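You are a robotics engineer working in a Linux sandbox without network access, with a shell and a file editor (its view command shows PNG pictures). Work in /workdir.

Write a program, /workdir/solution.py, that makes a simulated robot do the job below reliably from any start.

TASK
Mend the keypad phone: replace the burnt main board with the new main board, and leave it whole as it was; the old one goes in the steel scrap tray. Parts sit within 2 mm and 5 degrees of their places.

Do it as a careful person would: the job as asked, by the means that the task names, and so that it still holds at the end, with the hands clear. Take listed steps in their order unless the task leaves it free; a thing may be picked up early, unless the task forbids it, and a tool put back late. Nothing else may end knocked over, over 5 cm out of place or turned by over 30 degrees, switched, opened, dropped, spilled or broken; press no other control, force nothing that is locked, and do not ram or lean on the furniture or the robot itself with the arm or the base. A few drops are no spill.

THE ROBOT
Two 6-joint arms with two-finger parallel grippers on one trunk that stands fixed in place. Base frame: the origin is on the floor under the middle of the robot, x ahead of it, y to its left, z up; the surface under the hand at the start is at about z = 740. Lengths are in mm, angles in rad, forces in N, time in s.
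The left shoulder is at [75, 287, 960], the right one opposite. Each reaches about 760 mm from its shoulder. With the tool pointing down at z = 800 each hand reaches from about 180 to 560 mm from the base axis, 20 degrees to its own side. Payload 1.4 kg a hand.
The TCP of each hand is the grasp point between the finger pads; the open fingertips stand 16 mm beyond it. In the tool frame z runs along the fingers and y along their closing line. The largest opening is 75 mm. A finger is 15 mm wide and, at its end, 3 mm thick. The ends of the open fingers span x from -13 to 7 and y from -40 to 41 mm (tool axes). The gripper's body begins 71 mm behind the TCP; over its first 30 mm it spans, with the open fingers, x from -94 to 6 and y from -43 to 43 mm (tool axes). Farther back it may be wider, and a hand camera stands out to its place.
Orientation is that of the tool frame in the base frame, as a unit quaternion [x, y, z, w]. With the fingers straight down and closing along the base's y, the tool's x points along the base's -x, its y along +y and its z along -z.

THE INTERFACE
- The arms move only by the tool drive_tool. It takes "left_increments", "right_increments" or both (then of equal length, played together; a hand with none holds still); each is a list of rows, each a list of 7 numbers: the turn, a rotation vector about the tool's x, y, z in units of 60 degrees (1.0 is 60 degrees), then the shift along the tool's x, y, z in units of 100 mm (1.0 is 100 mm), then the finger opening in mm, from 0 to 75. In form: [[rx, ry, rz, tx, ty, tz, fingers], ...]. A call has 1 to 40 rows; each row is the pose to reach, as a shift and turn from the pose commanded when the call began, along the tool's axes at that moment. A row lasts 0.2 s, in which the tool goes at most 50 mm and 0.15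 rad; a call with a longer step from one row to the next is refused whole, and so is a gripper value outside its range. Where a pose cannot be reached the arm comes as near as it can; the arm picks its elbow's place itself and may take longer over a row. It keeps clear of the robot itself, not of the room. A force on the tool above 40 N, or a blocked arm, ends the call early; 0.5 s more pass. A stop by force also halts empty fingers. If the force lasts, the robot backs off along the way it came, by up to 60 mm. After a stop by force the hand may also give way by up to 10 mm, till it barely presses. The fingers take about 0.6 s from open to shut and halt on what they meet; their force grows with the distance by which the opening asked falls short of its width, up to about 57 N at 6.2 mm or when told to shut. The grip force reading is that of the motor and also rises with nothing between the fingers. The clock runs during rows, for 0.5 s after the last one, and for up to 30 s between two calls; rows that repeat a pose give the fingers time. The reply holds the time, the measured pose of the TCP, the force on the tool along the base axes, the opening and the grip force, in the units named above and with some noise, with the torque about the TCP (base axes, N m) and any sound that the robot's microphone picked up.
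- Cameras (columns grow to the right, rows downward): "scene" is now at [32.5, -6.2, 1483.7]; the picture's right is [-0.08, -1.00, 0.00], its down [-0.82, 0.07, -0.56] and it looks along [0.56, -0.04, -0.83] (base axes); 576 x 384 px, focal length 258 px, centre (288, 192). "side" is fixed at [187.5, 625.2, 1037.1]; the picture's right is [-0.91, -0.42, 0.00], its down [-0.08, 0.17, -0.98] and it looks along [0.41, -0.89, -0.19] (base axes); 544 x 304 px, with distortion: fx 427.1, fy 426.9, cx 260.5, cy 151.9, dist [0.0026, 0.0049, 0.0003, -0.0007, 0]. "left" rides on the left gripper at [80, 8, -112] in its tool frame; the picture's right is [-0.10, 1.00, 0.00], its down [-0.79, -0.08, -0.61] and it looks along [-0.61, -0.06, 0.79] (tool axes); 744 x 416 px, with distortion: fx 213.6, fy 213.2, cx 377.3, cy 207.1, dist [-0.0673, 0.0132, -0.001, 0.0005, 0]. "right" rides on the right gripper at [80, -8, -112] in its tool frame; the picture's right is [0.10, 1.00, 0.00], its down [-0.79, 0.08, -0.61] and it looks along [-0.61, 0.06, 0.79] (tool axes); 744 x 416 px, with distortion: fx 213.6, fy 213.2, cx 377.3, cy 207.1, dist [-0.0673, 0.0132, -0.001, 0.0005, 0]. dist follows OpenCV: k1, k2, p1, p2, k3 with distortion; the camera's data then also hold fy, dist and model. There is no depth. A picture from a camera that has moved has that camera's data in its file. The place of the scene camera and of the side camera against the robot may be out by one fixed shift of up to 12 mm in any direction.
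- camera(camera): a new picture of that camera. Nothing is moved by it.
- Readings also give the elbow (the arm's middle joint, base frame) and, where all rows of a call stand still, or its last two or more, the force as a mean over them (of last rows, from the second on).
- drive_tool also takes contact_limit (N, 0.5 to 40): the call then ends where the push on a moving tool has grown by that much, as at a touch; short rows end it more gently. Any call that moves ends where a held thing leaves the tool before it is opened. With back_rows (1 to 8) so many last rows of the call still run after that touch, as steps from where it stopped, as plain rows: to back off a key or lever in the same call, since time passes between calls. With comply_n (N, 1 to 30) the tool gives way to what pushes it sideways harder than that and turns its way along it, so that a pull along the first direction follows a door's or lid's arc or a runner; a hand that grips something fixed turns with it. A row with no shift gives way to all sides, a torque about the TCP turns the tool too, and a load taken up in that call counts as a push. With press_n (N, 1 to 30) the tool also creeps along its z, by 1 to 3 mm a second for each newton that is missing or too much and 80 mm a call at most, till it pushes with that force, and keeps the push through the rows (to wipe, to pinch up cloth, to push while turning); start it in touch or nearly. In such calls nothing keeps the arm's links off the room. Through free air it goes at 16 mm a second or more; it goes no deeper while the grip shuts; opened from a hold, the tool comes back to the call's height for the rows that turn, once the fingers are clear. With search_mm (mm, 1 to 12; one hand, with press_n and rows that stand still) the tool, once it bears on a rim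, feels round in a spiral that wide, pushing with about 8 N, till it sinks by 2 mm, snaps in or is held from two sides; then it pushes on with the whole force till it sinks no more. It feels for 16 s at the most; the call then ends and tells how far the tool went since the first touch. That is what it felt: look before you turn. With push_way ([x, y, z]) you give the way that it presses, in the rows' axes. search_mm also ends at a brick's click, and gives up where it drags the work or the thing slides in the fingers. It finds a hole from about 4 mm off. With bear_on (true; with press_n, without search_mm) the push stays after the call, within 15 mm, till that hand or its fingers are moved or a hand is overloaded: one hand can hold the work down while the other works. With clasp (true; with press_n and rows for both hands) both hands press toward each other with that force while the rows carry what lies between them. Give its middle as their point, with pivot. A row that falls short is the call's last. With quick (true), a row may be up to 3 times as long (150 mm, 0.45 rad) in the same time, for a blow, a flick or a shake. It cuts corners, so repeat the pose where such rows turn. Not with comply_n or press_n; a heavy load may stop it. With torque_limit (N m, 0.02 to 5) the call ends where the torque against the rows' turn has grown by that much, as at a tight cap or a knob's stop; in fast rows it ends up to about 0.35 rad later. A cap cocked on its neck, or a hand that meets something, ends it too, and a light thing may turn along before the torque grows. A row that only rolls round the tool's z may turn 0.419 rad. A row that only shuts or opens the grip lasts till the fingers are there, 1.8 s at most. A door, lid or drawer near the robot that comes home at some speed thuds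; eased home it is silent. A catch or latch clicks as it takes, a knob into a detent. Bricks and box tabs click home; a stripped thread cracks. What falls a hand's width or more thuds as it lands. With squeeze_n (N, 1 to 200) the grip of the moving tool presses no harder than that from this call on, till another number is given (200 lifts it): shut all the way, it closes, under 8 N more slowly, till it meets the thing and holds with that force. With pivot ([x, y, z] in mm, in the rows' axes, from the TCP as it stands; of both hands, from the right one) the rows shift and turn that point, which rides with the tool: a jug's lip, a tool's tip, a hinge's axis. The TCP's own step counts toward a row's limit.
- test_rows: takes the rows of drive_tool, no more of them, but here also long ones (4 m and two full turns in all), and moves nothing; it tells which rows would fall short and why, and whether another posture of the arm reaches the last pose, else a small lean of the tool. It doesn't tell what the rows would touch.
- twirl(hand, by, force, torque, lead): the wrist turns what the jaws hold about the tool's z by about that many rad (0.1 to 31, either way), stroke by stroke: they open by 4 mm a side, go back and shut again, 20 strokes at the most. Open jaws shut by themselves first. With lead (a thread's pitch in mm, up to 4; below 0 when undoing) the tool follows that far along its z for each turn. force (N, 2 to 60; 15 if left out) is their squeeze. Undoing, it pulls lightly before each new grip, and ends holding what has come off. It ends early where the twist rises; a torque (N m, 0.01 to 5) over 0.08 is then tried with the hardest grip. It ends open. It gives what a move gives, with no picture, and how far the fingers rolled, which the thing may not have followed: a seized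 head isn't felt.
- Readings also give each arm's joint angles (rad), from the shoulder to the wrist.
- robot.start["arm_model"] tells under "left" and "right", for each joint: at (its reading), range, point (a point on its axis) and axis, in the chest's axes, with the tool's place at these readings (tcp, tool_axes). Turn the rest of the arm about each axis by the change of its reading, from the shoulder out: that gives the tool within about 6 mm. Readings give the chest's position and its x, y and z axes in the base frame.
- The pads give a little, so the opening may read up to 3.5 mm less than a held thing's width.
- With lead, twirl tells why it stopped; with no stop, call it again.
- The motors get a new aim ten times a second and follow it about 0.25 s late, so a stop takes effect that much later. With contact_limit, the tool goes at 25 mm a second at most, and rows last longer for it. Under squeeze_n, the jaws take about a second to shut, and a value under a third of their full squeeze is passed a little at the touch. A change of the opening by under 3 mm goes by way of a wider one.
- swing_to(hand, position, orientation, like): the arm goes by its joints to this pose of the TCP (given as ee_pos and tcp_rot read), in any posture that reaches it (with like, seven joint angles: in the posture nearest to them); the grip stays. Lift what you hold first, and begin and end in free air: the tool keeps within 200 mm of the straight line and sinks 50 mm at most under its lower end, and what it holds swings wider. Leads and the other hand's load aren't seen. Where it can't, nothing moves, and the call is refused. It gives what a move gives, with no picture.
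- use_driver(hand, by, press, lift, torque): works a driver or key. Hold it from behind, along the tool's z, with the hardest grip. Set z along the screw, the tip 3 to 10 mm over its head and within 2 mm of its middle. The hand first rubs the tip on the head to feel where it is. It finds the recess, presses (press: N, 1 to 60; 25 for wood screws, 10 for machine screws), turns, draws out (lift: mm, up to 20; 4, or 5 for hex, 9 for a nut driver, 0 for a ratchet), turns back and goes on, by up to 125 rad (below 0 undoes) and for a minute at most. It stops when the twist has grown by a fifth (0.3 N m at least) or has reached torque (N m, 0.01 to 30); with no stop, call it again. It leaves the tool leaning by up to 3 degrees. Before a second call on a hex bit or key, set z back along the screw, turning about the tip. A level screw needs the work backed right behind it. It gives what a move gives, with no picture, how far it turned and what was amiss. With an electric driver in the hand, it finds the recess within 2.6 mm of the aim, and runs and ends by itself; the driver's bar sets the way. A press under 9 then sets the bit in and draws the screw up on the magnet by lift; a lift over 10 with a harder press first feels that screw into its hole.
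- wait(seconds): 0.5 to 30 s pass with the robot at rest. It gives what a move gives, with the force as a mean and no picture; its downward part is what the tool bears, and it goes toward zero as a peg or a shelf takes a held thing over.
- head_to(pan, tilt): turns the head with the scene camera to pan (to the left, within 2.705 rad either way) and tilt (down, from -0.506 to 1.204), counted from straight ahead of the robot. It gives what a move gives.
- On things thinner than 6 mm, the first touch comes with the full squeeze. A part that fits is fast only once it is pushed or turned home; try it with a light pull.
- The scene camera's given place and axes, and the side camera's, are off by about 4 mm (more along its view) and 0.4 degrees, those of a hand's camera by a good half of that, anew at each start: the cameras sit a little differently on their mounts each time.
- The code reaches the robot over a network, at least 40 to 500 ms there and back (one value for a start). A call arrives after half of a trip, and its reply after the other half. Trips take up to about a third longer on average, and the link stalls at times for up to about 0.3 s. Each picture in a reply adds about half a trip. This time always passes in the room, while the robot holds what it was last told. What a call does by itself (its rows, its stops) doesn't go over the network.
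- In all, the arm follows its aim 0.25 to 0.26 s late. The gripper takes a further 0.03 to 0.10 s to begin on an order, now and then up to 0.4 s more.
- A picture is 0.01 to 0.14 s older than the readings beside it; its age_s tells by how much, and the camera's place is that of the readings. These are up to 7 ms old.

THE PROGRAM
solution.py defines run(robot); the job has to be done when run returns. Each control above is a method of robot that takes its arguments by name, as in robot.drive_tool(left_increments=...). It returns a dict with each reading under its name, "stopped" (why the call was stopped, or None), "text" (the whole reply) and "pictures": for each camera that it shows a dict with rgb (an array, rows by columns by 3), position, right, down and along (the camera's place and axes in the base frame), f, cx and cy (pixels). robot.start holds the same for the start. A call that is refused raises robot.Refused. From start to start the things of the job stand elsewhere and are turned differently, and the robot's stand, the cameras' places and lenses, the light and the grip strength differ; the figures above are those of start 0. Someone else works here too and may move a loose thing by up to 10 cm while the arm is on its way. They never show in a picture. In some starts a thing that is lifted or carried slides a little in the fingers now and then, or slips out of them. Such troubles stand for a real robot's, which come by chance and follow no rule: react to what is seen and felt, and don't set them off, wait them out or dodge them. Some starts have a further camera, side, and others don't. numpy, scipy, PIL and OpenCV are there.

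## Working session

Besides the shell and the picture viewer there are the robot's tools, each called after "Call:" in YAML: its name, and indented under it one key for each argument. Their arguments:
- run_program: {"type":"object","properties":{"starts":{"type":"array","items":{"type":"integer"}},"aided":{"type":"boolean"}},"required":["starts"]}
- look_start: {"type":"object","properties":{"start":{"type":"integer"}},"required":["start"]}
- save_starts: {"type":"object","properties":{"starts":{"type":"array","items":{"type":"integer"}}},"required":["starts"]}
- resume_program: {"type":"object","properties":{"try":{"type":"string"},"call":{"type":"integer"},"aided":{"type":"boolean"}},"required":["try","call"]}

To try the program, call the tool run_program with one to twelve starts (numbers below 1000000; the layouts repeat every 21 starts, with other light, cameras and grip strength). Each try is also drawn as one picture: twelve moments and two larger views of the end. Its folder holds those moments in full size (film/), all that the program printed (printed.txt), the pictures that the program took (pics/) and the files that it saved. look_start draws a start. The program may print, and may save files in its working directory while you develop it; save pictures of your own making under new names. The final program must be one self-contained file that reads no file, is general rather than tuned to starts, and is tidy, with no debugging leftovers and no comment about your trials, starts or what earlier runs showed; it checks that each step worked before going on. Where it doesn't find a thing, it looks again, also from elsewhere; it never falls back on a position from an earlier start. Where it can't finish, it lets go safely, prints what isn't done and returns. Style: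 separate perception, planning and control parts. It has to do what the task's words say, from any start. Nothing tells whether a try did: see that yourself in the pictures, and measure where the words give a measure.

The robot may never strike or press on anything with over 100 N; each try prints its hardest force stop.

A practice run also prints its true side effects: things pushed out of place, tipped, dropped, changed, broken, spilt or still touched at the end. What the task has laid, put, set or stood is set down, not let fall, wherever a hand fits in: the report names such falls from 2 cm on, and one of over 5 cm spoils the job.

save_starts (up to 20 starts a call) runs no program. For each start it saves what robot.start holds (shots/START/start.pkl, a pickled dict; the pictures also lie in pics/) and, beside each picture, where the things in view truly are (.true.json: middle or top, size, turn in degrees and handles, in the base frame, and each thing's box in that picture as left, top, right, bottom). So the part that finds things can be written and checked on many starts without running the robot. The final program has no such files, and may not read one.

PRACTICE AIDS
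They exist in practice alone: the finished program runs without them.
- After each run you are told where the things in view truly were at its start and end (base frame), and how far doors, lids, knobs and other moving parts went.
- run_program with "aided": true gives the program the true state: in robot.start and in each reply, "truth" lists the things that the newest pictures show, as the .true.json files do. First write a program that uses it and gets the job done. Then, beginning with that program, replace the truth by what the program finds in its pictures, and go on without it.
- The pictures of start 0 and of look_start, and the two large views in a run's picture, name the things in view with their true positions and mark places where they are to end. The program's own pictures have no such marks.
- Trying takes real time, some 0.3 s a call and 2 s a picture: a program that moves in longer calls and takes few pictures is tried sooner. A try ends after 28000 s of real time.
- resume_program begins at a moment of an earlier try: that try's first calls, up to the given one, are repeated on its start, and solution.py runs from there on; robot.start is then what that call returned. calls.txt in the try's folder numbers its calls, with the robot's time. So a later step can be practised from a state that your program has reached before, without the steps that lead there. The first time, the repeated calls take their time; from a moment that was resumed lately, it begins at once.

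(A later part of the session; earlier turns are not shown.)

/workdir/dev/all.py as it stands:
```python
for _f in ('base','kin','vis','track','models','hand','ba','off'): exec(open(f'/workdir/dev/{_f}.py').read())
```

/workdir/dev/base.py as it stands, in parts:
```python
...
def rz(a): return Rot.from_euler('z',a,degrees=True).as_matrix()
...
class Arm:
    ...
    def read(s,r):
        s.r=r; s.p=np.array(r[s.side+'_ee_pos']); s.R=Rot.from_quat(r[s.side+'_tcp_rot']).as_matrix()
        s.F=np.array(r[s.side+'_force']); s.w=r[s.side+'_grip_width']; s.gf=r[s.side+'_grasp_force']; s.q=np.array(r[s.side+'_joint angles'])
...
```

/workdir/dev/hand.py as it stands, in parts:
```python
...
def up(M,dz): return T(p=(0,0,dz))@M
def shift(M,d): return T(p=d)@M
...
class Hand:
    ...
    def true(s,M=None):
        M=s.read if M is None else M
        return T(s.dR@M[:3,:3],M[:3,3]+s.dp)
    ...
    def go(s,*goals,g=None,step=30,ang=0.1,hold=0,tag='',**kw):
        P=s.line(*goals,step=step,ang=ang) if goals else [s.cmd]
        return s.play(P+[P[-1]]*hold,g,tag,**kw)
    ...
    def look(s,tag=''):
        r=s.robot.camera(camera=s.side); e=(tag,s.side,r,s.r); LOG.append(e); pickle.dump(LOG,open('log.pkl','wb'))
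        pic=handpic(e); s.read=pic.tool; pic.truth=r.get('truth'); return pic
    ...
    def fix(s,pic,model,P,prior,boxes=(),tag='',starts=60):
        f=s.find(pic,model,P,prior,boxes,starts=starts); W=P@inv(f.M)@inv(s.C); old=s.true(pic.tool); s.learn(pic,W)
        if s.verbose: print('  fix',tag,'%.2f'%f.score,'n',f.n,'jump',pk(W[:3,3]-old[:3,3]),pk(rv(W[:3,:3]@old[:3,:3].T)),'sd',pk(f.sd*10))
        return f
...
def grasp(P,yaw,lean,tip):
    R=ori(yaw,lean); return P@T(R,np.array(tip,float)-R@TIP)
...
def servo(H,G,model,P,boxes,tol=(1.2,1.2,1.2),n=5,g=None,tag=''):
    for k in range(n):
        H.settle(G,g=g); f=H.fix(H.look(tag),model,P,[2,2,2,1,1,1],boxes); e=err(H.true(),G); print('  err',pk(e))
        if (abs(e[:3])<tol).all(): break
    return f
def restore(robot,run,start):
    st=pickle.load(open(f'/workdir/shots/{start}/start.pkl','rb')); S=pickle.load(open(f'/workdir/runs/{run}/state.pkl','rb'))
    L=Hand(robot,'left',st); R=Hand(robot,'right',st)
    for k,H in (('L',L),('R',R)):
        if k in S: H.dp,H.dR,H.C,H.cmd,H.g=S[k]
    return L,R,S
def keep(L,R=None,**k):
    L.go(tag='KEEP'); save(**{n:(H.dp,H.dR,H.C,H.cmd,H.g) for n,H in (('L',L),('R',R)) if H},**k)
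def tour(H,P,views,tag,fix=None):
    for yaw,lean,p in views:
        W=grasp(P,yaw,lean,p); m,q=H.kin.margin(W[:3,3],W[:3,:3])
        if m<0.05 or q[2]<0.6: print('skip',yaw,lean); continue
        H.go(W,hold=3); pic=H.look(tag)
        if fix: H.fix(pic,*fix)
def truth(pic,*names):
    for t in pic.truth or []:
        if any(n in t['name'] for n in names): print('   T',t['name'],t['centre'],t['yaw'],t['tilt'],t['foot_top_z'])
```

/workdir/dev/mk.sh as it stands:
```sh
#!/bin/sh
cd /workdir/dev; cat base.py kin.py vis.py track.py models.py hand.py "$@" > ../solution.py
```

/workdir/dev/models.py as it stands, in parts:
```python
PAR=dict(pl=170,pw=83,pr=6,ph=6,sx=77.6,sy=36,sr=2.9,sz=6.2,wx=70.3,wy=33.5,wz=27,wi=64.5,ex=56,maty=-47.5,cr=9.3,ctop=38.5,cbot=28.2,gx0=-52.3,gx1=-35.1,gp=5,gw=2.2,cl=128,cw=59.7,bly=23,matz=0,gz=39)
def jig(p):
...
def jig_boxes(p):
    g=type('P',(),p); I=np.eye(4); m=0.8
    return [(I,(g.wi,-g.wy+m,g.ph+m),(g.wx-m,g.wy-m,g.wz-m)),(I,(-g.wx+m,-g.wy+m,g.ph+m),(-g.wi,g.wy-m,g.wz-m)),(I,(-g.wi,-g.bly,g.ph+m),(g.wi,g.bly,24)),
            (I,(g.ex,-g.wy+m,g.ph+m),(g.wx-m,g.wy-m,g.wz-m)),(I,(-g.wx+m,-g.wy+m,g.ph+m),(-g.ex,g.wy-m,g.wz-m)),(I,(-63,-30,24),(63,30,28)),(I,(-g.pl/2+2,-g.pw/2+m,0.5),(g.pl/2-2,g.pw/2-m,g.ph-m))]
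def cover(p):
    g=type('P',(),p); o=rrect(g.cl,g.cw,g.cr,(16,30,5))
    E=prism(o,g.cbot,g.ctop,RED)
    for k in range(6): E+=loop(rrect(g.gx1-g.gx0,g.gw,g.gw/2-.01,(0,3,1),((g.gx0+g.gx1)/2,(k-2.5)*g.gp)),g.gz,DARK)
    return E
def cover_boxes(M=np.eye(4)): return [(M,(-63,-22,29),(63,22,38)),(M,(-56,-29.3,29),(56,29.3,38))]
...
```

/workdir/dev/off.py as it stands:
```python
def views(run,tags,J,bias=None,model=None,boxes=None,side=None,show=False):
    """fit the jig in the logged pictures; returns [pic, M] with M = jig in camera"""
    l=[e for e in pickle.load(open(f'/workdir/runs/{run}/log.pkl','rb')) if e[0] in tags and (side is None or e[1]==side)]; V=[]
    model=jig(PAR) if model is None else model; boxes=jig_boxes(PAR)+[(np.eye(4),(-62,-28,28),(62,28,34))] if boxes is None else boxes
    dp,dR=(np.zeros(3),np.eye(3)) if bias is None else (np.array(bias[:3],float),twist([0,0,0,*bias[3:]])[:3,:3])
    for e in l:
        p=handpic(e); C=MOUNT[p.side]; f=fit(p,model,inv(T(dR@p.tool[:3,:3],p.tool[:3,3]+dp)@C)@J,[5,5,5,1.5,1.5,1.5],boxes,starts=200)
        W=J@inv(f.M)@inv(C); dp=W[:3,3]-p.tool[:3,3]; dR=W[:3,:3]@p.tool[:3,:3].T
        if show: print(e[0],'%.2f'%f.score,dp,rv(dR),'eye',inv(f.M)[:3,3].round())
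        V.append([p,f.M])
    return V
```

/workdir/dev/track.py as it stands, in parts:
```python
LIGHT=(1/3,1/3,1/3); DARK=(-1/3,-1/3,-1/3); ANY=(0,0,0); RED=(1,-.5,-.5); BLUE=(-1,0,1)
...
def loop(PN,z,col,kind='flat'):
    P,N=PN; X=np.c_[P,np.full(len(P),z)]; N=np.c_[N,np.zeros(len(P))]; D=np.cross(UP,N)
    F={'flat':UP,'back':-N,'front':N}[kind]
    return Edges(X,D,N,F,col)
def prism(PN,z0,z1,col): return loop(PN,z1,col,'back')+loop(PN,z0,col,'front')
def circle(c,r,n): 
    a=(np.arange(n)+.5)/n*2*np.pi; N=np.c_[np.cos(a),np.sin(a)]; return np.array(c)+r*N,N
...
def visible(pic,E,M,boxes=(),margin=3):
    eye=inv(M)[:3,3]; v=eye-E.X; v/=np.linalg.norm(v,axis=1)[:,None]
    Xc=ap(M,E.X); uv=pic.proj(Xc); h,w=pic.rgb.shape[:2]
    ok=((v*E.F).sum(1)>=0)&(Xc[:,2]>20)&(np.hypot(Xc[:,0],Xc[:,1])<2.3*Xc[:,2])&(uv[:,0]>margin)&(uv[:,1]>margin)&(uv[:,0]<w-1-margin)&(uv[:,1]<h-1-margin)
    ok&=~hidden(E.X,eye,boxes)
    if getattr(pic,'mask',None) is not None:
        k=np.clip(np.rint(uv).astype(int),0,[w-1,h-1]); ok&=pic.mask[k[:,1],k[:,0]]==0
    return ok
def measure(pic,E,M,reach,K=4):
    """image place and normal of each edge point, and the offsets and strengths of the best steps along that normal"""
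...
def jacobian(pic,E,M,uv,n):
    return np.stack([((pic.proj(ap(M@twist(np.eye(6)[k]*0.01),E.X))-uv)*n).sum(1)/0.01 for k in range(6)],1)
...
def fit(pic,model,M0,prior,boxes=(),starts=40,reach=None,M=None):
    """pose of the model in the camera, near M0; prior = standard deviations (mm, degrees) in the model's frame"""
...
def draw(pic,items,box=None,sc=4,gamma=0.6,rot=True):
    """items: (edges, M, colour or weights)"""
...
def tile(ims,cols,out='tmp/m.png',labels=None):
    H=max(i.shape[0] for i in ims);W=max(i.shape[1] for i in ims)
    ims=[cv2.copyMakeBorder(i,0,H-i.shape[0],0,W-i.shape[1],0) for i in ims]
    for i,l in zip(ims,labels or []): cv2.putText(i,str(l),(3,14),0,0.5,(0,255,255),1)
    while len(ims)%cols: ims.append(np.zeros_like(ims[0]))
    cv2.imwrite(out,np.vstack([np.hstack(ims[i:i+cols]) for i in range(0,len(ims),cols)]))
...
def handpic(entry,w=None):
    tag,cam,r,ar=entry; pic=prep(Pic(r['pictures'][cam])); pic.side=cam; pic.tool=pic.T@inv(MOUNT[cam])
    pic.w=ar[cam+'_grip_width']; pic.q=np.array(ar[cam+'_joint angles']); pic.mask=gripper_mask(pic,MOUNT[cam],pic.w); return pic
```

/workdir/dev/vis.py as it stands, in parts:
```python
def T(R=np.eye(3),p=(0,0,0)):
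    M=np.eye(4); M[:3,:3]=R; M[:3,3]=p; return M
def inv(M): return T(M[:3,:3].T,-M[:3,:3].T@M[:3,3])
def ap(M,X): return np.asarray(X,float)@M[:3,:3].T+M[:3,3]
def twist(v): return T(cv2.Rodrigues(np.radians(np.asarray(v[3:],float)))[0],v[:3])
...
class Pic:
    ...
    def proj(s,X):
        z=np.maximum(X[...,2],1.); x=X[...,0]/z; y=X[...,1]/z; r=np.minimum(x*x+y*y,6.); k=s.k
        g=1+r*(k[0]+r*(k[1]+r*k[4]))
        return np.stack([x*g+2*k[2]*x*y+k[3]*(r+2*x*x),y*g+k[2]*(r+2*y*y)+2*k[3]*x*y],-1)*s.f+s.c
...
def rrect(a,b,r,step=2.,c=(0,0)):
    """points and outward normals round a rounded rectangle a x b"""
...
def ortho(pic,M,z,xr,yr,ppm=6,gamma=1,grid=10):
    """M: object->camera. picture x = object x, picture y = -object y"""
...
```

View /workdir/tmp/m.png

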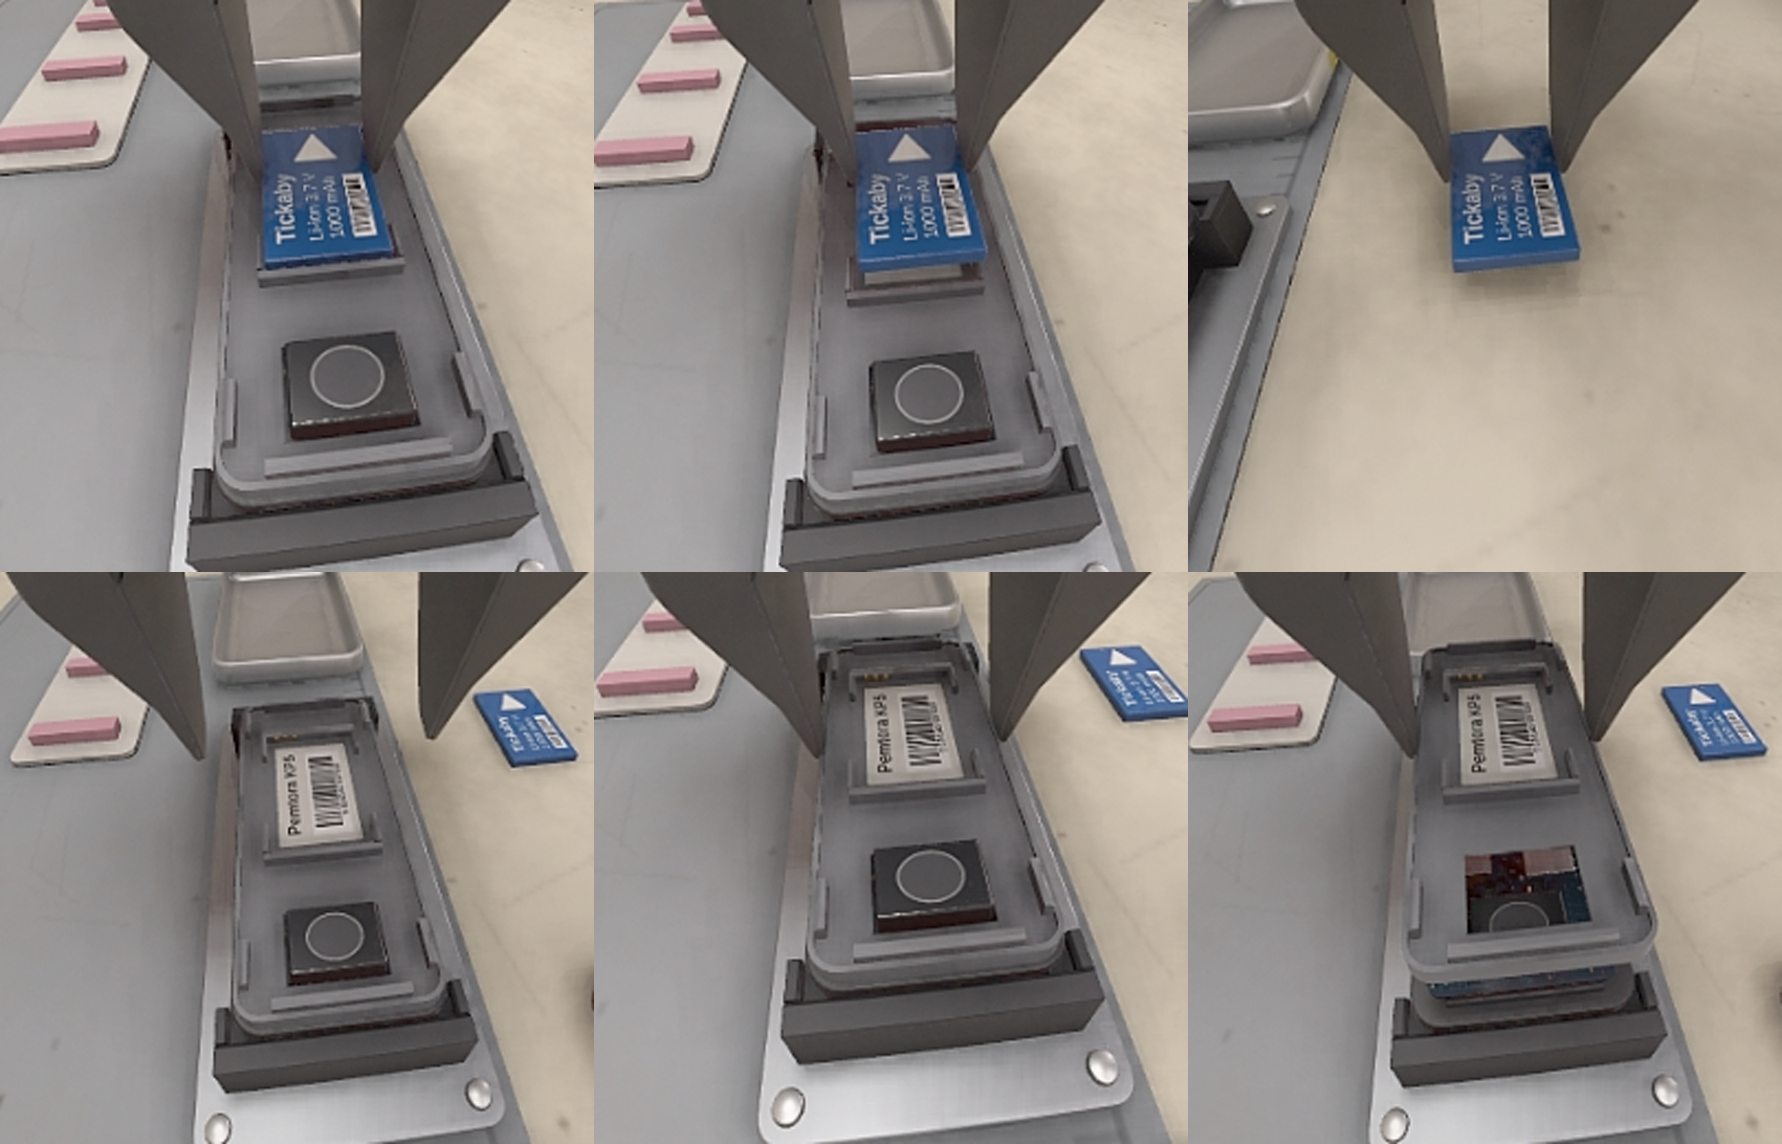

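```bash
cd /workdir
tail -1 runs/012_start5/calls.txt
cat > dev/e5.py <<'E'
def run(robot):
    L,R,S=restore(robot,'012_start5',5); J=T(rz(-90),[507,115,742])
    M=jig(PAR); B=jig_boxes(PAR)+[(np.eye(4),(-62,-28,28),(62,28,34))]
    Pf=T(rz(-90),[300,150,740-28]); G=grasp(Pf,0,15,[2,0,30.5])
    L.go(up(L.true(),15),up(G,80),up(G,15),hold=2); L.look('heldframe'); L.go(up(G,-8),step=4); L.look('putframe'); L.go(g=70,hold=1); L.go(up(G,70)); truth(L.look('tframe'),'middle')
    tour(L,Pf,[(0,15,[0,0,45]),(0,35,[0,0,50]),(45,20,[0,0,50]),(90,0,[0,30,50]),(90,20,[0,10,50])],'tframe')
    L.go(up(L.true(),70),grasp(J,0,15,[0,0,80]),g=70)
    tour(L,J,[(0,15,[0,0,60]),(0,10,[5,0,42]),(0,30,[5,0,42]),(45,10,[0,0,44]),(90,20,[-40,10,44]),(90,20,[20,10,44]),(90,30,[-40,0,44]),(90,45,[0,0,46]),(90,55,[-20,0,46]),(0,15,[0,0,55])],'board',(M,J,[3,3,3,1,1,1],B))
    keep(L)
E
dev/mk.sh e5.py
```

```text
93 125.7 s drive_tool
```

Call:
resume_program:
  try: "012_start5"
  call: 93
  aided: true

```text
start 5: the program ran to its end; ended at 175 s after 39 calls; force stops 0; side effects: none; picture: runs/013_start5/film.png
truly, at the start (base frame, mm): new main board middle [479.0, 274.0, 758.0], turned -94.0 degrees; front shell middle [507.0, 115.0, 769.0], turned -90.0 degrees; red back cover middle [507.0, 115.0, 776.0], turned -90.0 degrees; scrap top [512.0, -80.0, 746.0], turned -90.0 degrees; parts stand middle [479.0, 274.0, 748.0], turned -94.0 degrees; steel scrap tray middle [512.0, -80.0, 751.0], turned -90.0 degrees; blue main board middle [538.0, 477.0, 755.0], turned -90.0 degrees; parts stand middle [625.0, -55.0, 748.0], turned -90.0 degrees; white speaker cover middle [612.0, 489.0, 752.0], turned -90.0 degrees; black phone battery middle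 [538.0, 559.0, 757.0], turned -90.0 degrees
truly, at the end (base frame, mm): new main board middle [481.0, 275.0, 758.0], turned -92.0 degrees; blue phone battery middle [392.0, 46.0, 743.0], turned -90.0 degrees; front shell middle [507.0, 115.0, 769.0], turned -90.0 degrees; grey middle frame middle [303.0, 149.0, 744.0], turned -90.0 degrees; red back cover middle [397.0, 232.0, 746.0], turned -90.0 degrees; burnt main board middle [507.0, 115.0, 775.0], turned -90.0 degrees; scrap top [512.0, -80.0, 746.0], turned -90.0 degrees; parts stand middle [482.0, 274.0, 748.0], turned -92.0 degrees; steel scrap tray middle [512.0, -80.0, 751.0], turned -90.0 degrees; parts stand middle [625.0, -55.0, 748.0], turned -90.0 degrees; leaflet middle [855.0, 121.0, 873.0], turned -89.0 degrees; blue main board middle [538.0, 477.0, 755.0], turned -90.0 degrees; white speaker cover middle [612.0, 489.0, 752.0], turned -90.0 degrees; parts stand middle [610.0, 525.0, 748.0], turned -90.0 degrees; black phone battery middle [538.0, 559.0, 757.0], turned -90.0 degrees
-0.1  0.7  3.7] w 69.9 0.1  
 l t 133.0 at [300.0 146.9 828.2] lag [ 0.0  0.7 -0.7] F [-1.8  1.2 -2.3] w 69.9 0.0  
   T grey middle frame [303.0, 149.0, 744.0] -90.0 0 [740.0, 749.0]
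 l t 134.7 at [300.8 147.9 776.1] lag [ 0.8 -0.3  2.7] F [ 0.0 -0.9  0.9] w 69.9 0.2  
 l t 136.8 at [299.5 154.9 776.1] lag [-0.5  1.0 -1.9] F [ 1.3 -0.2  0.1] w 69.9 0.0  
 l t 140.0 at [300.2 150.4 778.8] lag [-0.1  0.6  0.3] F [-0.5  0.8  0.0] w 69.9 0.0  
 l t 143.1 at [337.1 149.8 777.6] lag [ 1.1 -0.2  0.3] F [-1.6  0.0 -0.6] w 69.9 0.2  
 l t 145.2 at [312.2 151.9 776.6] lag [ 1.8  1.9 -1.9] F [ 2.0 -1.2 -1.0] w 69.9 0.0  
 l t 149.7 at [505.7 114.9 840.2] lag [-1.3  1.7  1.8] F [-10.9   4.1  -0.5] w 69.9 0.1  
 l t 151.1 at [507.4 114.3 820.9] lag [0.4 1.1 2.5] F [-0.4  0.3 -0.1] w 69.9 0.1  
  fix  0.83 n 204 jump [-0.5 -1.2  0.5] [ 0.0  0.0 -0.1] sd [1.0 1.0 3.0 2.9 1.9 0.8]
 l t 152.7 at [506.5 108.5 800.0] lag [-0.5  1.7 -0.1] F [-2.6  1.6  0.9] w 69.9 0.1  
  fix  0.82 n 208 jump [ 0.8  1.8 -0.1] [-0.0  0.0  0.1] sd [0.7 0.9 2.6 2.8 1.7 0.8]
 l t 154.9 at [507.1 113.5 796.2] lag [ 0.1  1.1 -4.1] F [ 2.5 -0.7 -1.0] w 69.9 0.0  
  fix  0.77 n 185 jump [-1.1 -1.5 -1.6] [0.2 0.0 0.0] sd [1.0 1.0 2.0 1.7 1.4 0.9]
 l t 158.1 at [510.7 113.0 804.6] lag [1.4 0.3 2.5] F [-2.8  1.1 -0.1] w 69.9 0.0  
  fix  0.82 n 186 jump [0.9 0.3 1.5] [1.1 0.8 0.4] sd [0.7 1.0 2.9 4.6 2.1 0.8]
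 l t 161.3 at [516.3 154.5 799.4] lag [-1.1 -0.5 -3.1] F [2.8 0.2 0.2] w 69.9 0.1  
  fix  0.82 n 176 jump [-1.4 -0.6  0.5] [-0.7  0.0 -0.1] sd [1.0 1.7 2.1 3.5 2.6 1.2]
 l t 163.1 at [519.1  95.4 805.7] lag [1.7 0.4 3.3] F [-2.4  1.9 -0.8] w 69.9 0.1  
  fix  0.82 n 179 jump [ 0.5  0.9 -0.1] [-0.7  0.1 -0.1] sd [1.4 1.1 1.7 3.2 2.8 1.2]
 l t 165.1 at [503.4 155.6 800.6] lag [-1.2  0.6 -1.7] F [ 2.3  0.1 -0.3] w 69.9 0.0  
  fix  0.78 n 158 jump [ 0.2 -0.8  1.8] [0.6 0.5 0.5] sd [1.2 2.7 2.3 4.2 3.1 2.2]
 l t 167.2 at [501.2 116.9 801.0] lag [ 0.7  1.9 -2.0] F [ 2.3 -0.1 -1.0] w 69.9 0.1  
  fix  0.78 n 138 jump [-0.2  2.2  1.2] [-0.3 -0.3  0.5] sd [2.7 2.9 2.4 4.9 3.6 4.1]
 l t 168.9 at [498.4 134.3 800.1] lag [ 0.5 -0.7 -1.6] F [ 2.1 -0.4 -1.1] w 69.9 0.0  
  fix  0.74 n 130 jump [-0.1 -0.4  0.8] [-0.3  0.1 -0.1] sd [3.0 4.5 3.1 5.8 2.7 4.9]
 l t 173.7 at [508.5 114.1 814.8] lag [1.5 0.9 1.5] F [-2.8  0.6 -0.6] w 69.9 0.0  
  fix  0.83 n 208 jump [ 1.3  0.2 -3.8] [-0.0 -1.2 -0.8] sd [0.9 1.0 2.8 2.7 1.8 0.8]
KEEP l t 174.7 at [509.9 114.2 811.0] lag [1.6 0.8 1.5] F [-2.5  1.3 -0.7] w 69.9 0.1
```

```bash
cd /workdir; cat > tmp/u3.py <<'E'
exec(open('dev/all.py').read())
V=views('013_start5',['board'],T(rz(-90),[507,115,742]),[0,-3,0,1.2,-2.3,-1.6])
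pickle.dump(V,open('tmp/V_board.pkl','wb'))
ims=[]
for i in (1,4,5,7,8,3):
    pic,M=V[i]
    uv=pic.proj(ap(M,[[x,y,z] for x in(-72,72) for y in(-35,35) for z in (15,38)])); lo=np.maximum(uv.min(0)-3,0).astype(int); hi=np.minimum(uv.max(0)+3,[744,416]).astype(int)
    ims.append(draw(pic,[],box=(*lo,*hi),sc=min(900/(hi[0]-lo[0]),430/(hi[1]-lo[1])),gamma=0.6))
ims[0]=ortho(*V[1],29.5,(-75,75),(-36,36),6,0.6)
tile(ims,2)
E
python3 tmp/u3.py
```

```text
(no output)
```

View /workdir/tmp/m.png

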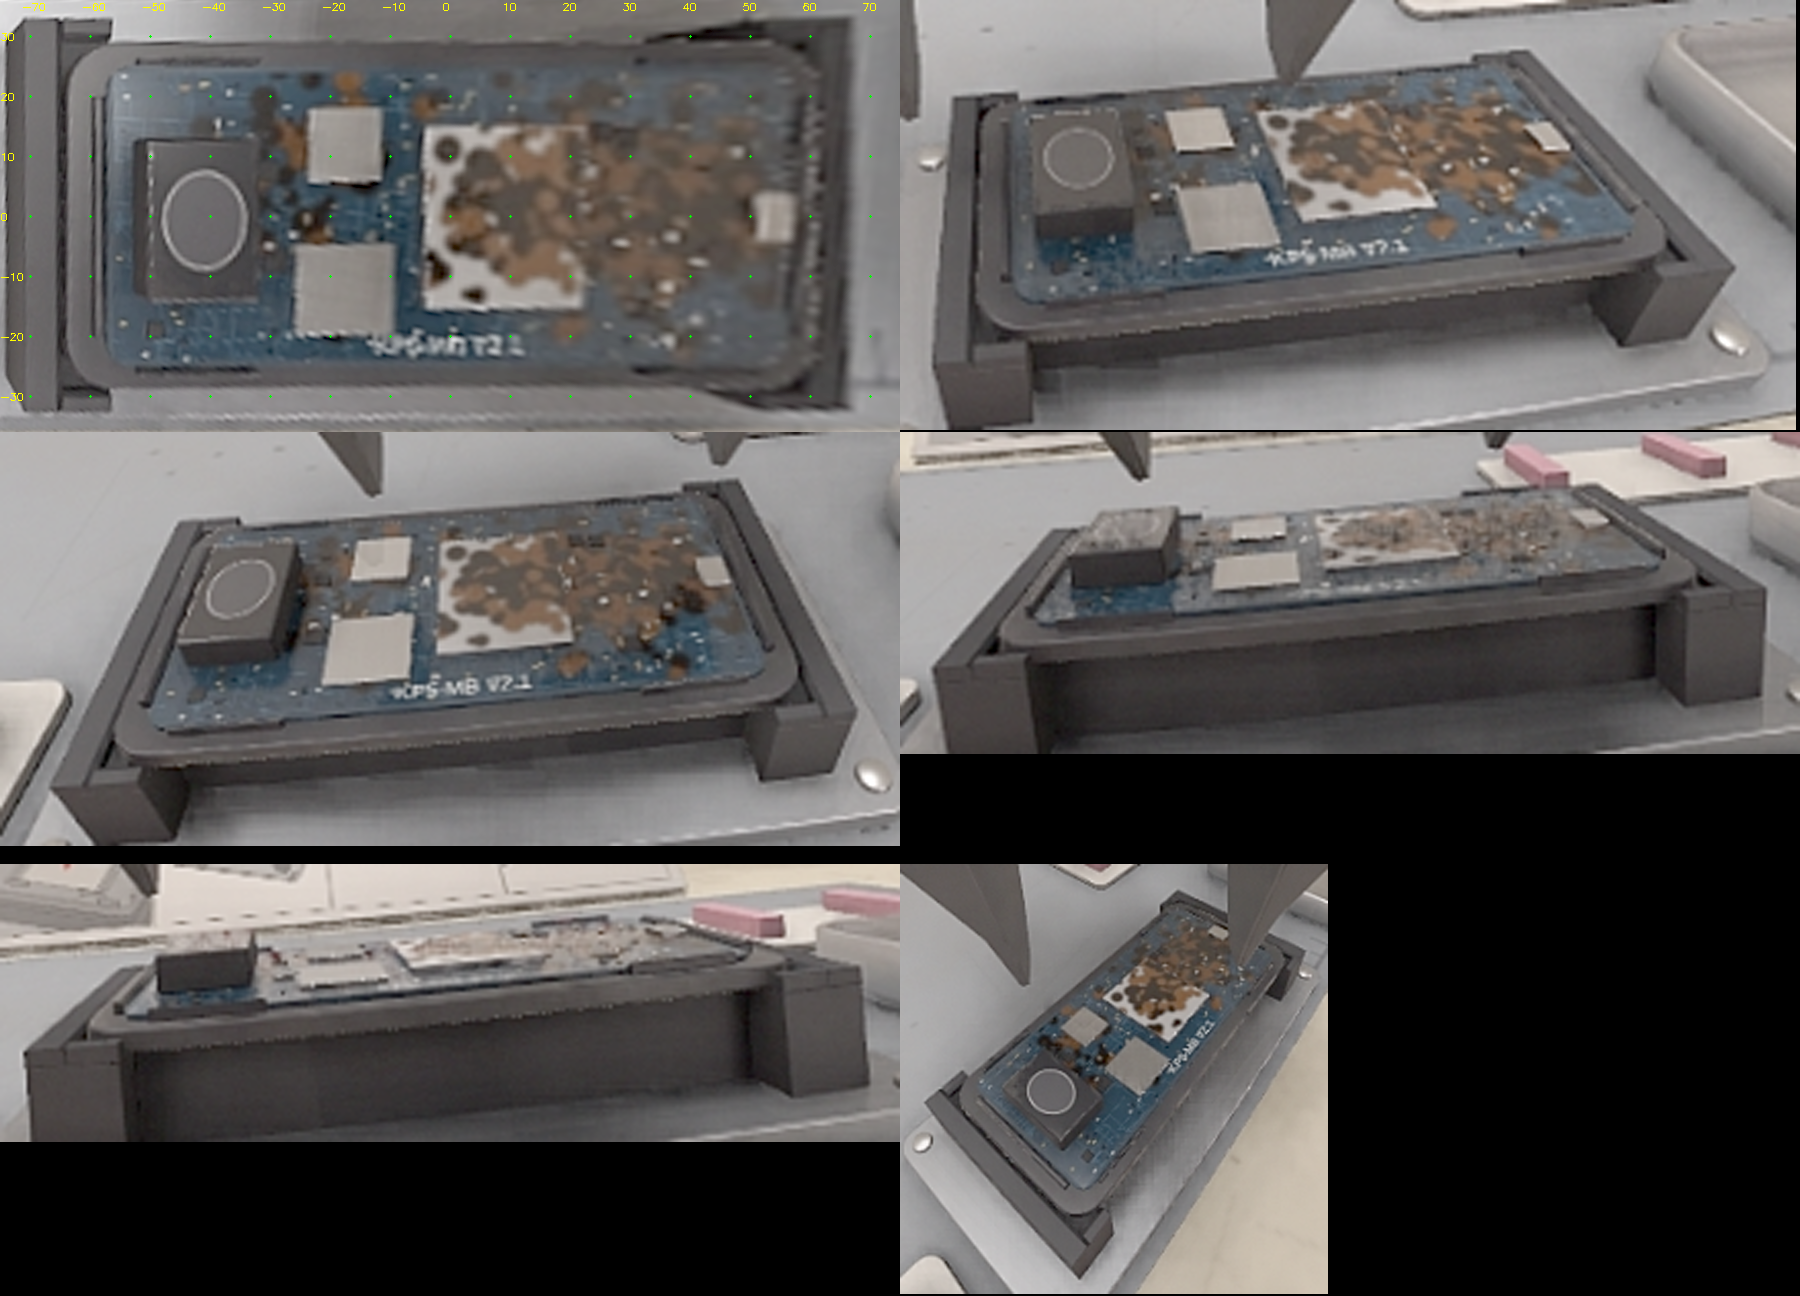

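```bash
cd /workdir
cat >> dev/models.py <<'E'
def box(x0,x1,y0,y1,n,r=0.3): return rrect(x1-x0,y1-y0,r,n,((x0+x1)/2,(y0+y1)/2))
def poly(V,n):
    V=np.array(V,float); P=[];N=[]
    for a,b in zip(V,np.roll(V,-1,0)):
        d=(b-a)/np.linalg.norm(b-a)
        for u in (np.arange(n)+.5)/n: P.append(a+(0.1+0.8*u)*(b-a)); N.append((d[1],-d[0]))
    return np.array(P),np.array(N)
BO=dict(l=114,w=50,r=3,z0=28,z1=29,sx0=-52,sx1=-35,sw=12.5,sz=37,rr=7,rx=-43.5,ax0=-24,ax1=-12,ay0=5.5,ay1=18,az=30,bx0=-26,bx1=-10,by0=-20,by1=-4.5,bz=30,cx0=-4.5,cx1=21,cy=15,cz=30.5,dx0=50,dx1=55,dy=4,dz=30.5)
def board(p,col=ANY):
    g=type('P',(),p); E=prism(rrect(g.l,g.w,g.r,(14,26,2)),g.z0,g.z1,col)
    s=box(g.sx0,g.sx1,-g.sw,g.sw,(8,6,0)); E+=loop(s,g.sz,ANY)+loop(s,g.z1,ANY,'front')
    E+=loop(circle((g.rx,0),g.rr-.8,16),g.sz,DARK)+loop(circle((g.rx,0),g.rr+.8,16),g.sz,LIGHT)
    E+=loop(box(g.ax0,g.ax1,g.ay0,g.ay1,(5,5,0)),g.az,LIGHT)+loop(box(g.bx0,g.bx1,g.by0,g.by1,(6,6,0)),g.bz,LIGHT)
    E+=loop(box(g.cx0,g.cx1,-g.cy,g.cy,(10,9,0)),g.cz,LIGHT)+loop(box(g.dx0,g.dx1,-g.dy,g.dy,(4,3,0)),g.dz,LIGHT)
    return E
def board_boxes(M=np.eye(4)): return [(M,(-51.5,-12,29.5),(-35.5,12,36.6))]
BA=dict(x0=-14.5,x1=38.5,w=17,z0=32.3,z1=37.7,tx0=22.5,tx1=35.5,ty=7,lx0=-10,lx1=14.5,ly0=-14,ly1=-7.5)
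def battery(p,free=False):
    g=type('P',(),p); o=box(g.x0,g.x1,-g.w,g.w,(12,16,0))
    E=prism(o,g.z0,g.z1,BLUE) if free else loop(o,g.z1,BLUE,'back')
    return E+loop(poly([(g.tx0,-g.ty),(g.tx1,0),(g.tx0,g.ty)],6),g.z1,(1,0,0))+loop(box(g.lx0,g.lx1,g.ly0,g.ly1,(3,9,0)),g.z1,(1,0,0))
E
cat > tmp/u3.py <<'E'
exec(open('dev/all.py').read())
J=T(rz(-90),[507,115,742])
V=views('012_start5',['frame','gripframe'],J,[0,-3,0,1.2,-2.3,-1.6])
pickle.dump(V,open('tmp/V_frame.pkl','wb'))
ims=[ortho(*V[i],32,(-70,70),(-36,36),6,0.6) for i in (-1,2)]
l=[handpic(e) for e in pickle.load(open('runs/013_start5/log.pkl','rb')) if e[0]=='tframe']
for i in (2,5):
    pic=l[i]; M=inv(pic.T)@T(rz(-90),[303,149,712])
    uv=pic.proj(ap(M,[[x,y,z] for x in(-72,72) for y in(-37,37) for z in (22,44)])); lo=np.maximum(uv.min(0)-3,0).astype(int); hi=np.minimum(uv.max(0)+3,[744,416]).astype(int)
    ims.append(draw(pic,[],box=(*lo,*hi),sc=min(840/(hi[0]-lo[0]),560/(hi[1]-lo[1])),gamma=0.8))
tile(ims,2)
E
python3 tmp/u3.py
```

```text
(no output)
```

View /workdir/tmp/m.png

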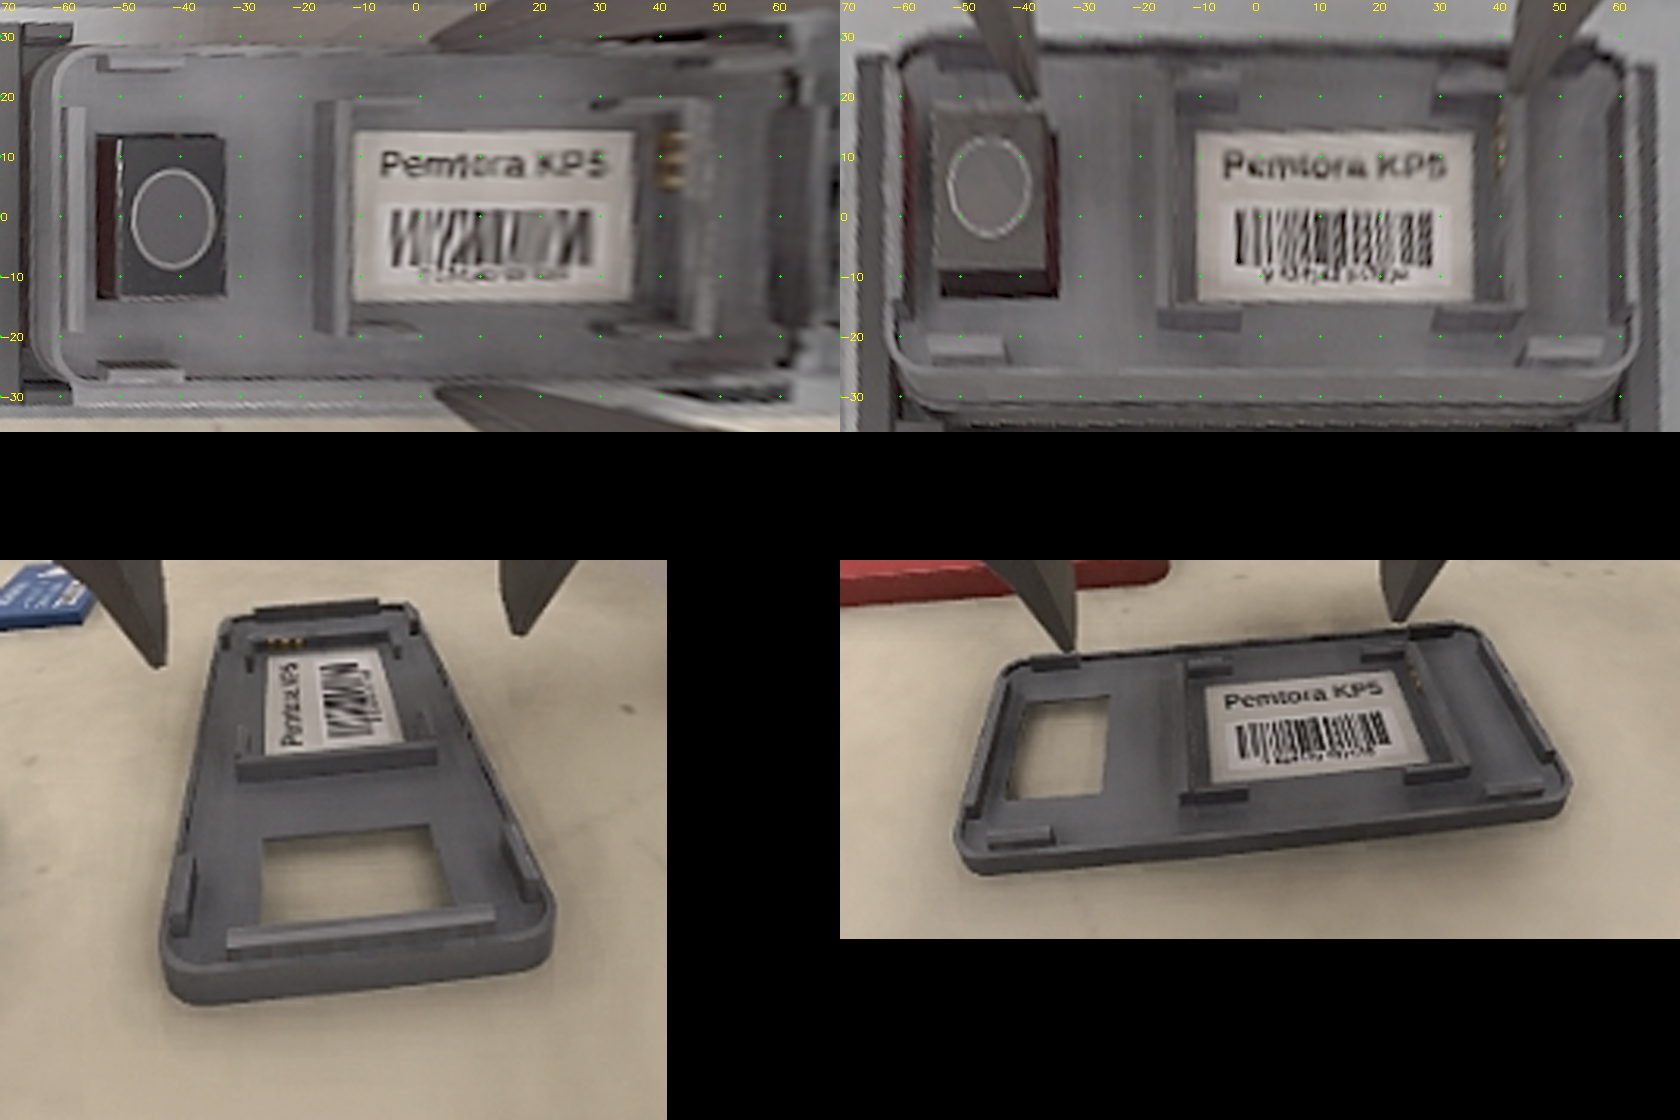

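```bash
cd /workdir; cat >> dev/models.py <<'E'
FR=dict(l=124,w=56,r=8,z0=28,z1=33,lx0=-11,lx1=35,ly=14,lz=32,wx0=-53.3,wx1=-33.7,wy=13.5,wz=32)
def frame_label(p):
    g=type('P',(),p); return loop(box(g.lx0,g.lx1,-g.ly,g.ly,(12,16,0)),g.lz,LIGHT)
def frame_outline(p,col=ANY):
    g=type('P',(),p); return prism(rrect(g.l,g.w,g.r,(14,28,5)),g.z0,g.z1,col)
def frame_window(p,col=ANY):
    g=type('P',(),p); return loop(box(g.wx0,g.wx1,-g.wy,g.wy,(10,8,0)),g.wz,col)
def frame(p,col=ANY): return frame_label(p)+frame_outline(p,col)+frame_window(p)
def frame_boxes(M=np.eye(4)):
    return [(M,(-17.5,-19.5,32.5),(-14.5,19.5,36.5))]+[(M,(s*58.5-1.2,-19,33.2),(s*58.5+1.2,19,37.3)) for s in(-1,1)]+[(M,(s*48-7,t*25-1.2,33.2),(s*48+7,t*25+1.2,37.3)) for s in(-1,1) for t in(-1,1)]
def slab(z0,z1,M=np.eye(4),l=61,w=27.5): return [(M,(-l,-w+6,z0),(l,w-6,z1)),(M,(-l+6,-w,z0),(l-6,w,z1))]
def speaker(p):
    g=type('P',(),p); s=box(g.sx0,g.sx1,-g.sw,g.sw,(8,6,0))
    return loop(s,g.sz,DARK,'back')+loop(circle((g.rx,0),g.rr-.8,16),g.sz,DARK)+loop(circle((g.rx,0),g.rr+.8,16),g.sz,LIGHT)
E
cat > dev/ba2.py <<'E'
def ba2(V,P,keys,kinds,rounds=(2,1.5,1,1,.7)):
    """V: [pic,M,kind]; P: dict of dicts; keys: [(group,name)]; kinds: name -> (build(P), boxes)"""
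    def withx(x): 
        Q={g:dict(d) for g,d in P.items()}
        for (g,k),v in zip(keys,x): Q[g][k]+=v
        return Q
    nk=len(keys); tot=np.zeros(nk); used={v[2] for v in V}
    for reach in rounds:
      E0={k:kinds[k][0](P) for k in used}; dE={k:[] for k in used}
      for i in range(nk):
        Q=withx(np.eye(nk)[i]*0.01)
        for k in used: dE[k].append((kinds[k][0](Q).X-E0[k].X)/0.01)
      dE={k:np.array(v) for k,v in dE.items()}; A=[]
      for pic,M,k in V:
        ok=visible(pic,E0[k],M,kinds[k][1]); E=E0[k][ok]; uv,n,pos,st,wt=measure(pic,E,M,3)
        sc=st*np.exp(-0.5*(pos/reach)**2); j=sc.argmax(1); i=np.arange(len(j)); Jp=jacobian(pic,E,M,uv,n)
        A.append((np.einsum('kni,ni->nk',dE[k][:,ok],Jp[:,:3]),Jp,pos[i,j],wt*st[i,j]*(sc[i,j]>0.1)))
      x=np.zeros(nk+6*len(V))
      for it in range(6):
        H=np.diag(np.r_[np.full(nk,0.02),np.full(6*len(V),0.003)]); b=np.r_[-tot*0.02,np.zeros(6*len(V))]; R=[]
        for v,(Jk,Jp,t,w) in enumerate(A):
            idx=np.r_[np.arange(nk),nk+6*v+np.arange(6)]; Jv=np.c_[Jk,Jp]; r=t-Jv@x[idx]; w=w/(1+(r/(0.35*reach))**2); R.append(r[w>0.1])
            H[np.ix_(idx,idx)]+=Jv.T@(Jv*w[:,None]); b[idx]+=Jv.T@(w*t)
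        x=np.linalg.solve(H,b)
      P=withx(x[:nk]); tot+=x[:nk]
      for v,d in zip(V,x[nk:].reshape(-1,6)): v[1]=v[1]@twist(d)
    print('median',np.median(abs(np.concatenate(R))).round(3))
    for g in P: print(g,{k:round(float(v),2) for k,v in P[g].items() if (g,k) in keys})
    return P
E
sed -i "s/'ba',/'ba','ba2',/" dev/all.py
cat > tmp/u7.py <<'E'
exec(open('dev/all.py').read())
JB=jig_boxes(PAR)
kinds=dict(closed=(lambda P:jig(P['J'])+cover(P['J']),JB+cover_boxes()),
 open=(lambda P:jig(P['J'])+battery(P['BA'])+speaker(P['BO']),JB+slab(28,31.5)+frame_boxes()+board_boxes()),
 frame=(lambda P:jig(P['J'])+frame_label(P['FR'])+speaker(P['BO']),JB+slab(28,31.5)+frame_boxes()+board_boxes()),
 board=(lambda P:jig(P['J'])+board(P['BO'],BLUE),[b for b in JB if b[2][2]!=28]+slab(24,27.5,l=63,w=29.5)+board_boxes()),
 tframe=(lambda P:frame(P['FR'],DARK),frame_boxes()),
 bat=(lambda P:battery(P['BA'],True),[]),
 new=(lambda P:board(P['BO'],DARK),board_boxes()))
J5=T(rz(-90),[507,115,742]); J1=T(rz(-90),[507,15,742]); b5=[0,-3,0,1.2,-2.3,-1.6]; b1=[-1,12,-7,.9,5,1.4]
P=dict(J=PAR,BA=BA,BO=BO,FR=FR); V=[]
def add(run,tags,kind,J,b,side=None,thr=0.6):
    for pic,M in views(run,tags,J,b,kinds[kind][0](P),kinds[kind][1],side):
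        f=fit(pic,kinds[kind][0](P),M,[1,1,1,.5,.5,.5],kinds[kind][1]); print(kind,'%.2f'%f.score,end=' ')
        if f.score>thr: V.append([pic,f.M,kind])
    print()
add('004_start1',['c'],'closed',J1,b1); add('010_start5',['closed'],'closed',J5,b5)
add('010_start5',['open'],'open',J5,b5); add('006_start1',['c'],'open',J1,None,'right')
add('012_start5',['frame','gripframe'],'frame',J5,b5); add('013_start5',['board'],'board',J5,b5)
add('013_start5',['tframe'],'tframe',T(rz(-90),[303,149,712]),[3,0,0,1.2,-2.3,-1.6]); add('012_start5',['bat'],'bat',T(rz(-90),[393,59,708]),[3,0,0,1.2,-2.3,-1.6])
add('004_start1',['n'],'new',T(rz(-113),[485,201,726]),[-2,8,-5,1.5,4.5,1.8])
pickle.dump(V,open('tmp/V_all.pkl','wb'))
keys=[('J',k) for k in 'pl pw pr ph sx sy sr sz wx wy wz maty cr ctop cbot gx0 gx1 gp gw cw cl'.split()]+[('BA',k) for k in BA]+[('BO',k) for k in BO if k not in('l',)]+[('FR',k) for k in FR]
P=ba2(V,P,keys,kinds); pickle.dump((P,V),open('tmp/ba3.pkl','wb'))
E
time python3 tmp/u7.py; python3 -c "
import pickle;print([e[0] for e in pickle.load(open('runs/004_start1/log.pkl','rb'))])"
```

```text
closed 0.86 closed 0.86 closed 0.92 closed 0.84 closed 0.92 closed 0.82 closed 0.85 closed 0.85 closed 0.79 closed 0.67 closed 0.68 
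closed 0.85 closed 0.92 closed 0.93 
open 0.79 open 0.79 open 0.62 open 0.77 open 0.75 open 0.78 open 0.70 open 0.79 
open 0.87 open 0.80 
frame 0.80 frame 0.81 frame 0.79 frame 0.69 frame 0.80 frame 0.78 frame 0.77 frame 0.77 
board 0.73 board 0.72 board 0.61 board 0.70 board 0.70 board 0.68 board 0.65 board 0.63 board 0.57 board 0.73 
tframe 0.90 tframe 0.87 tframe 0.91 tframe 0.88 tframe 0.90 tframe 0.96 
bat 0.97 bat 1.00 bat 1.00 bat 1.00 
new 0.77 new 0.75 new 0.80 new 0.69 new 0.18 
median 0.116
J {'pl': 169.21, 'pw': 83.29, 'pr': 6.23, 'ph': 5.27, 'sx': 77.42, 'sy': 35.46, 'sr': 3.1, 'sz': 5.48, 'wx': 70.28, 'wy': 33.42, 'wz': 26.86, 'maty': -46.91, 'cr': 9.12, 'ctop': 38.78, 'cbot': 27.7, 'gx0': -52.51, 'gx1': -35.17, 'gp': 4.97, 'gw': 2.19, 'cl': 127.53, 'cw': 59.18}
BA {'x0': -13.99, 'x1': 37.94, 'w': 16.73, 'z0': 32.39, 'z1': 37.58, 'tx0': 22.1, 'tx1': 35.75, 'ty': 7.21, 'lx0': -9.33, 'lx1': 14.7, 'ly0': -13.74, 'ly1': -7.2}
BO {'w': 49.49, 'r': 4.47, 'z0': 27.99, 'z1': 29.34, 'sx0': -52.94, 'sx1': -35.29, 'sw': 13.27, 'sz': 36.7, 'rr': 6.69, 'rx': -44.02, 'ax0': -24.14, 'ax1': -12.08, 'ay0': 5.83, 'ay1': 17.95, 'az': 30.29, 'bx0': -26.25, 'bx1': -10.18, 'by0': -19.55, 'by1': -4.51, 'bz': 30.47, 'cx0': -5.28, 'cx1': 21.04, 'cy': 15.07, 'cz': 30.82, 'dx0': 49.79, 'dx1': 55.63, 'dy': 4.06, 'dz': 30.63}
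FR {'l': 124.02, 'w': 56.05, 'r': 7.5, 'z0': 28.38, 'z1': 33.35, 'lx0': -11.06, 'lx1': 34.82, 'ly': 13.99, 'lz': 32.24, 'wx0': -53.92, 'wx1': -33.9, 'wy': 13.92, 'wz': 32.41}
['finger', 'f', 'finger', 'f', 'finger', 'c', 'c', 'c', 'c', 'c', 'c', 'c', 'c', 'c', 'c', 'c', 'n', 'n', 'n', 'n', 'n']
real	0m37.325s
user	0m46.222s
sys	0m4.429s
```

```bash
cd /workdir; python3 - <<'E'
import pickle
exec(open('dev/all.py').read())
P,V=pickle.load(open('tmp/ba3.pkl','rb'))
with open('dev/models.py','a') as f:
    for n,g in (('PAR','J'),('BA','BA'),('BO','BO'),('FR','FR')): f.write(f"{n}.update({ {k:round(float(v),2) for k,v in P[g].items()} })\n")
    f.write("JB=[b for b in jig_boxes(PAR) if b[2][2]!=28]+slab(24,27.5,l=63,w=29.5)\n")
E
cat > dev/e6.py <<'E'
def run(robot):
    L,R,S=restore(robot,'013_start5',5); J=T(rz(-90),[507,115,742])
    M=jig(PAR)+board(BO,BLUE); B=JB+board_boxes()
    L.go(grasp(J,90,25,[-44,-2,55]),g=34,hold=2); L.fix(L.look('board'),M,J,[3,3,3,1,1,1],B)
    L.verbose=False
    servo(L,grasp(J,90,25,[-44,-2,42]),M,J,B,(2,2,3),tag='board')
    G=grasp(J,90,25,[-44,-2,31.5]); servo(L,G,M,J,B,(1.5,1,1.2),tag='board')
    L.verbose=True
    L.go(g=10,hold=2); L.fix(L.look('gripboard'),M,J,[2,2,2,1,1,1],B)
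    for k in range(1,5): L.go(up(G,5*k),step=3)
    truth(L.look('heldboard'),'burnt')
    L.go(up(G,40),shift(up(G,40),[-60,0,0]),hold=2); truth(L.look('shell'),'burnt')
    L.go(up(G,40),hold=2);  truth(L.look('shell'),'burnt')
    keep(L)
E
dev/mk.sh e6.py; tail -1 runs/013_start5/calls.txt
```

```text
132 174.7 s drive_tool
```

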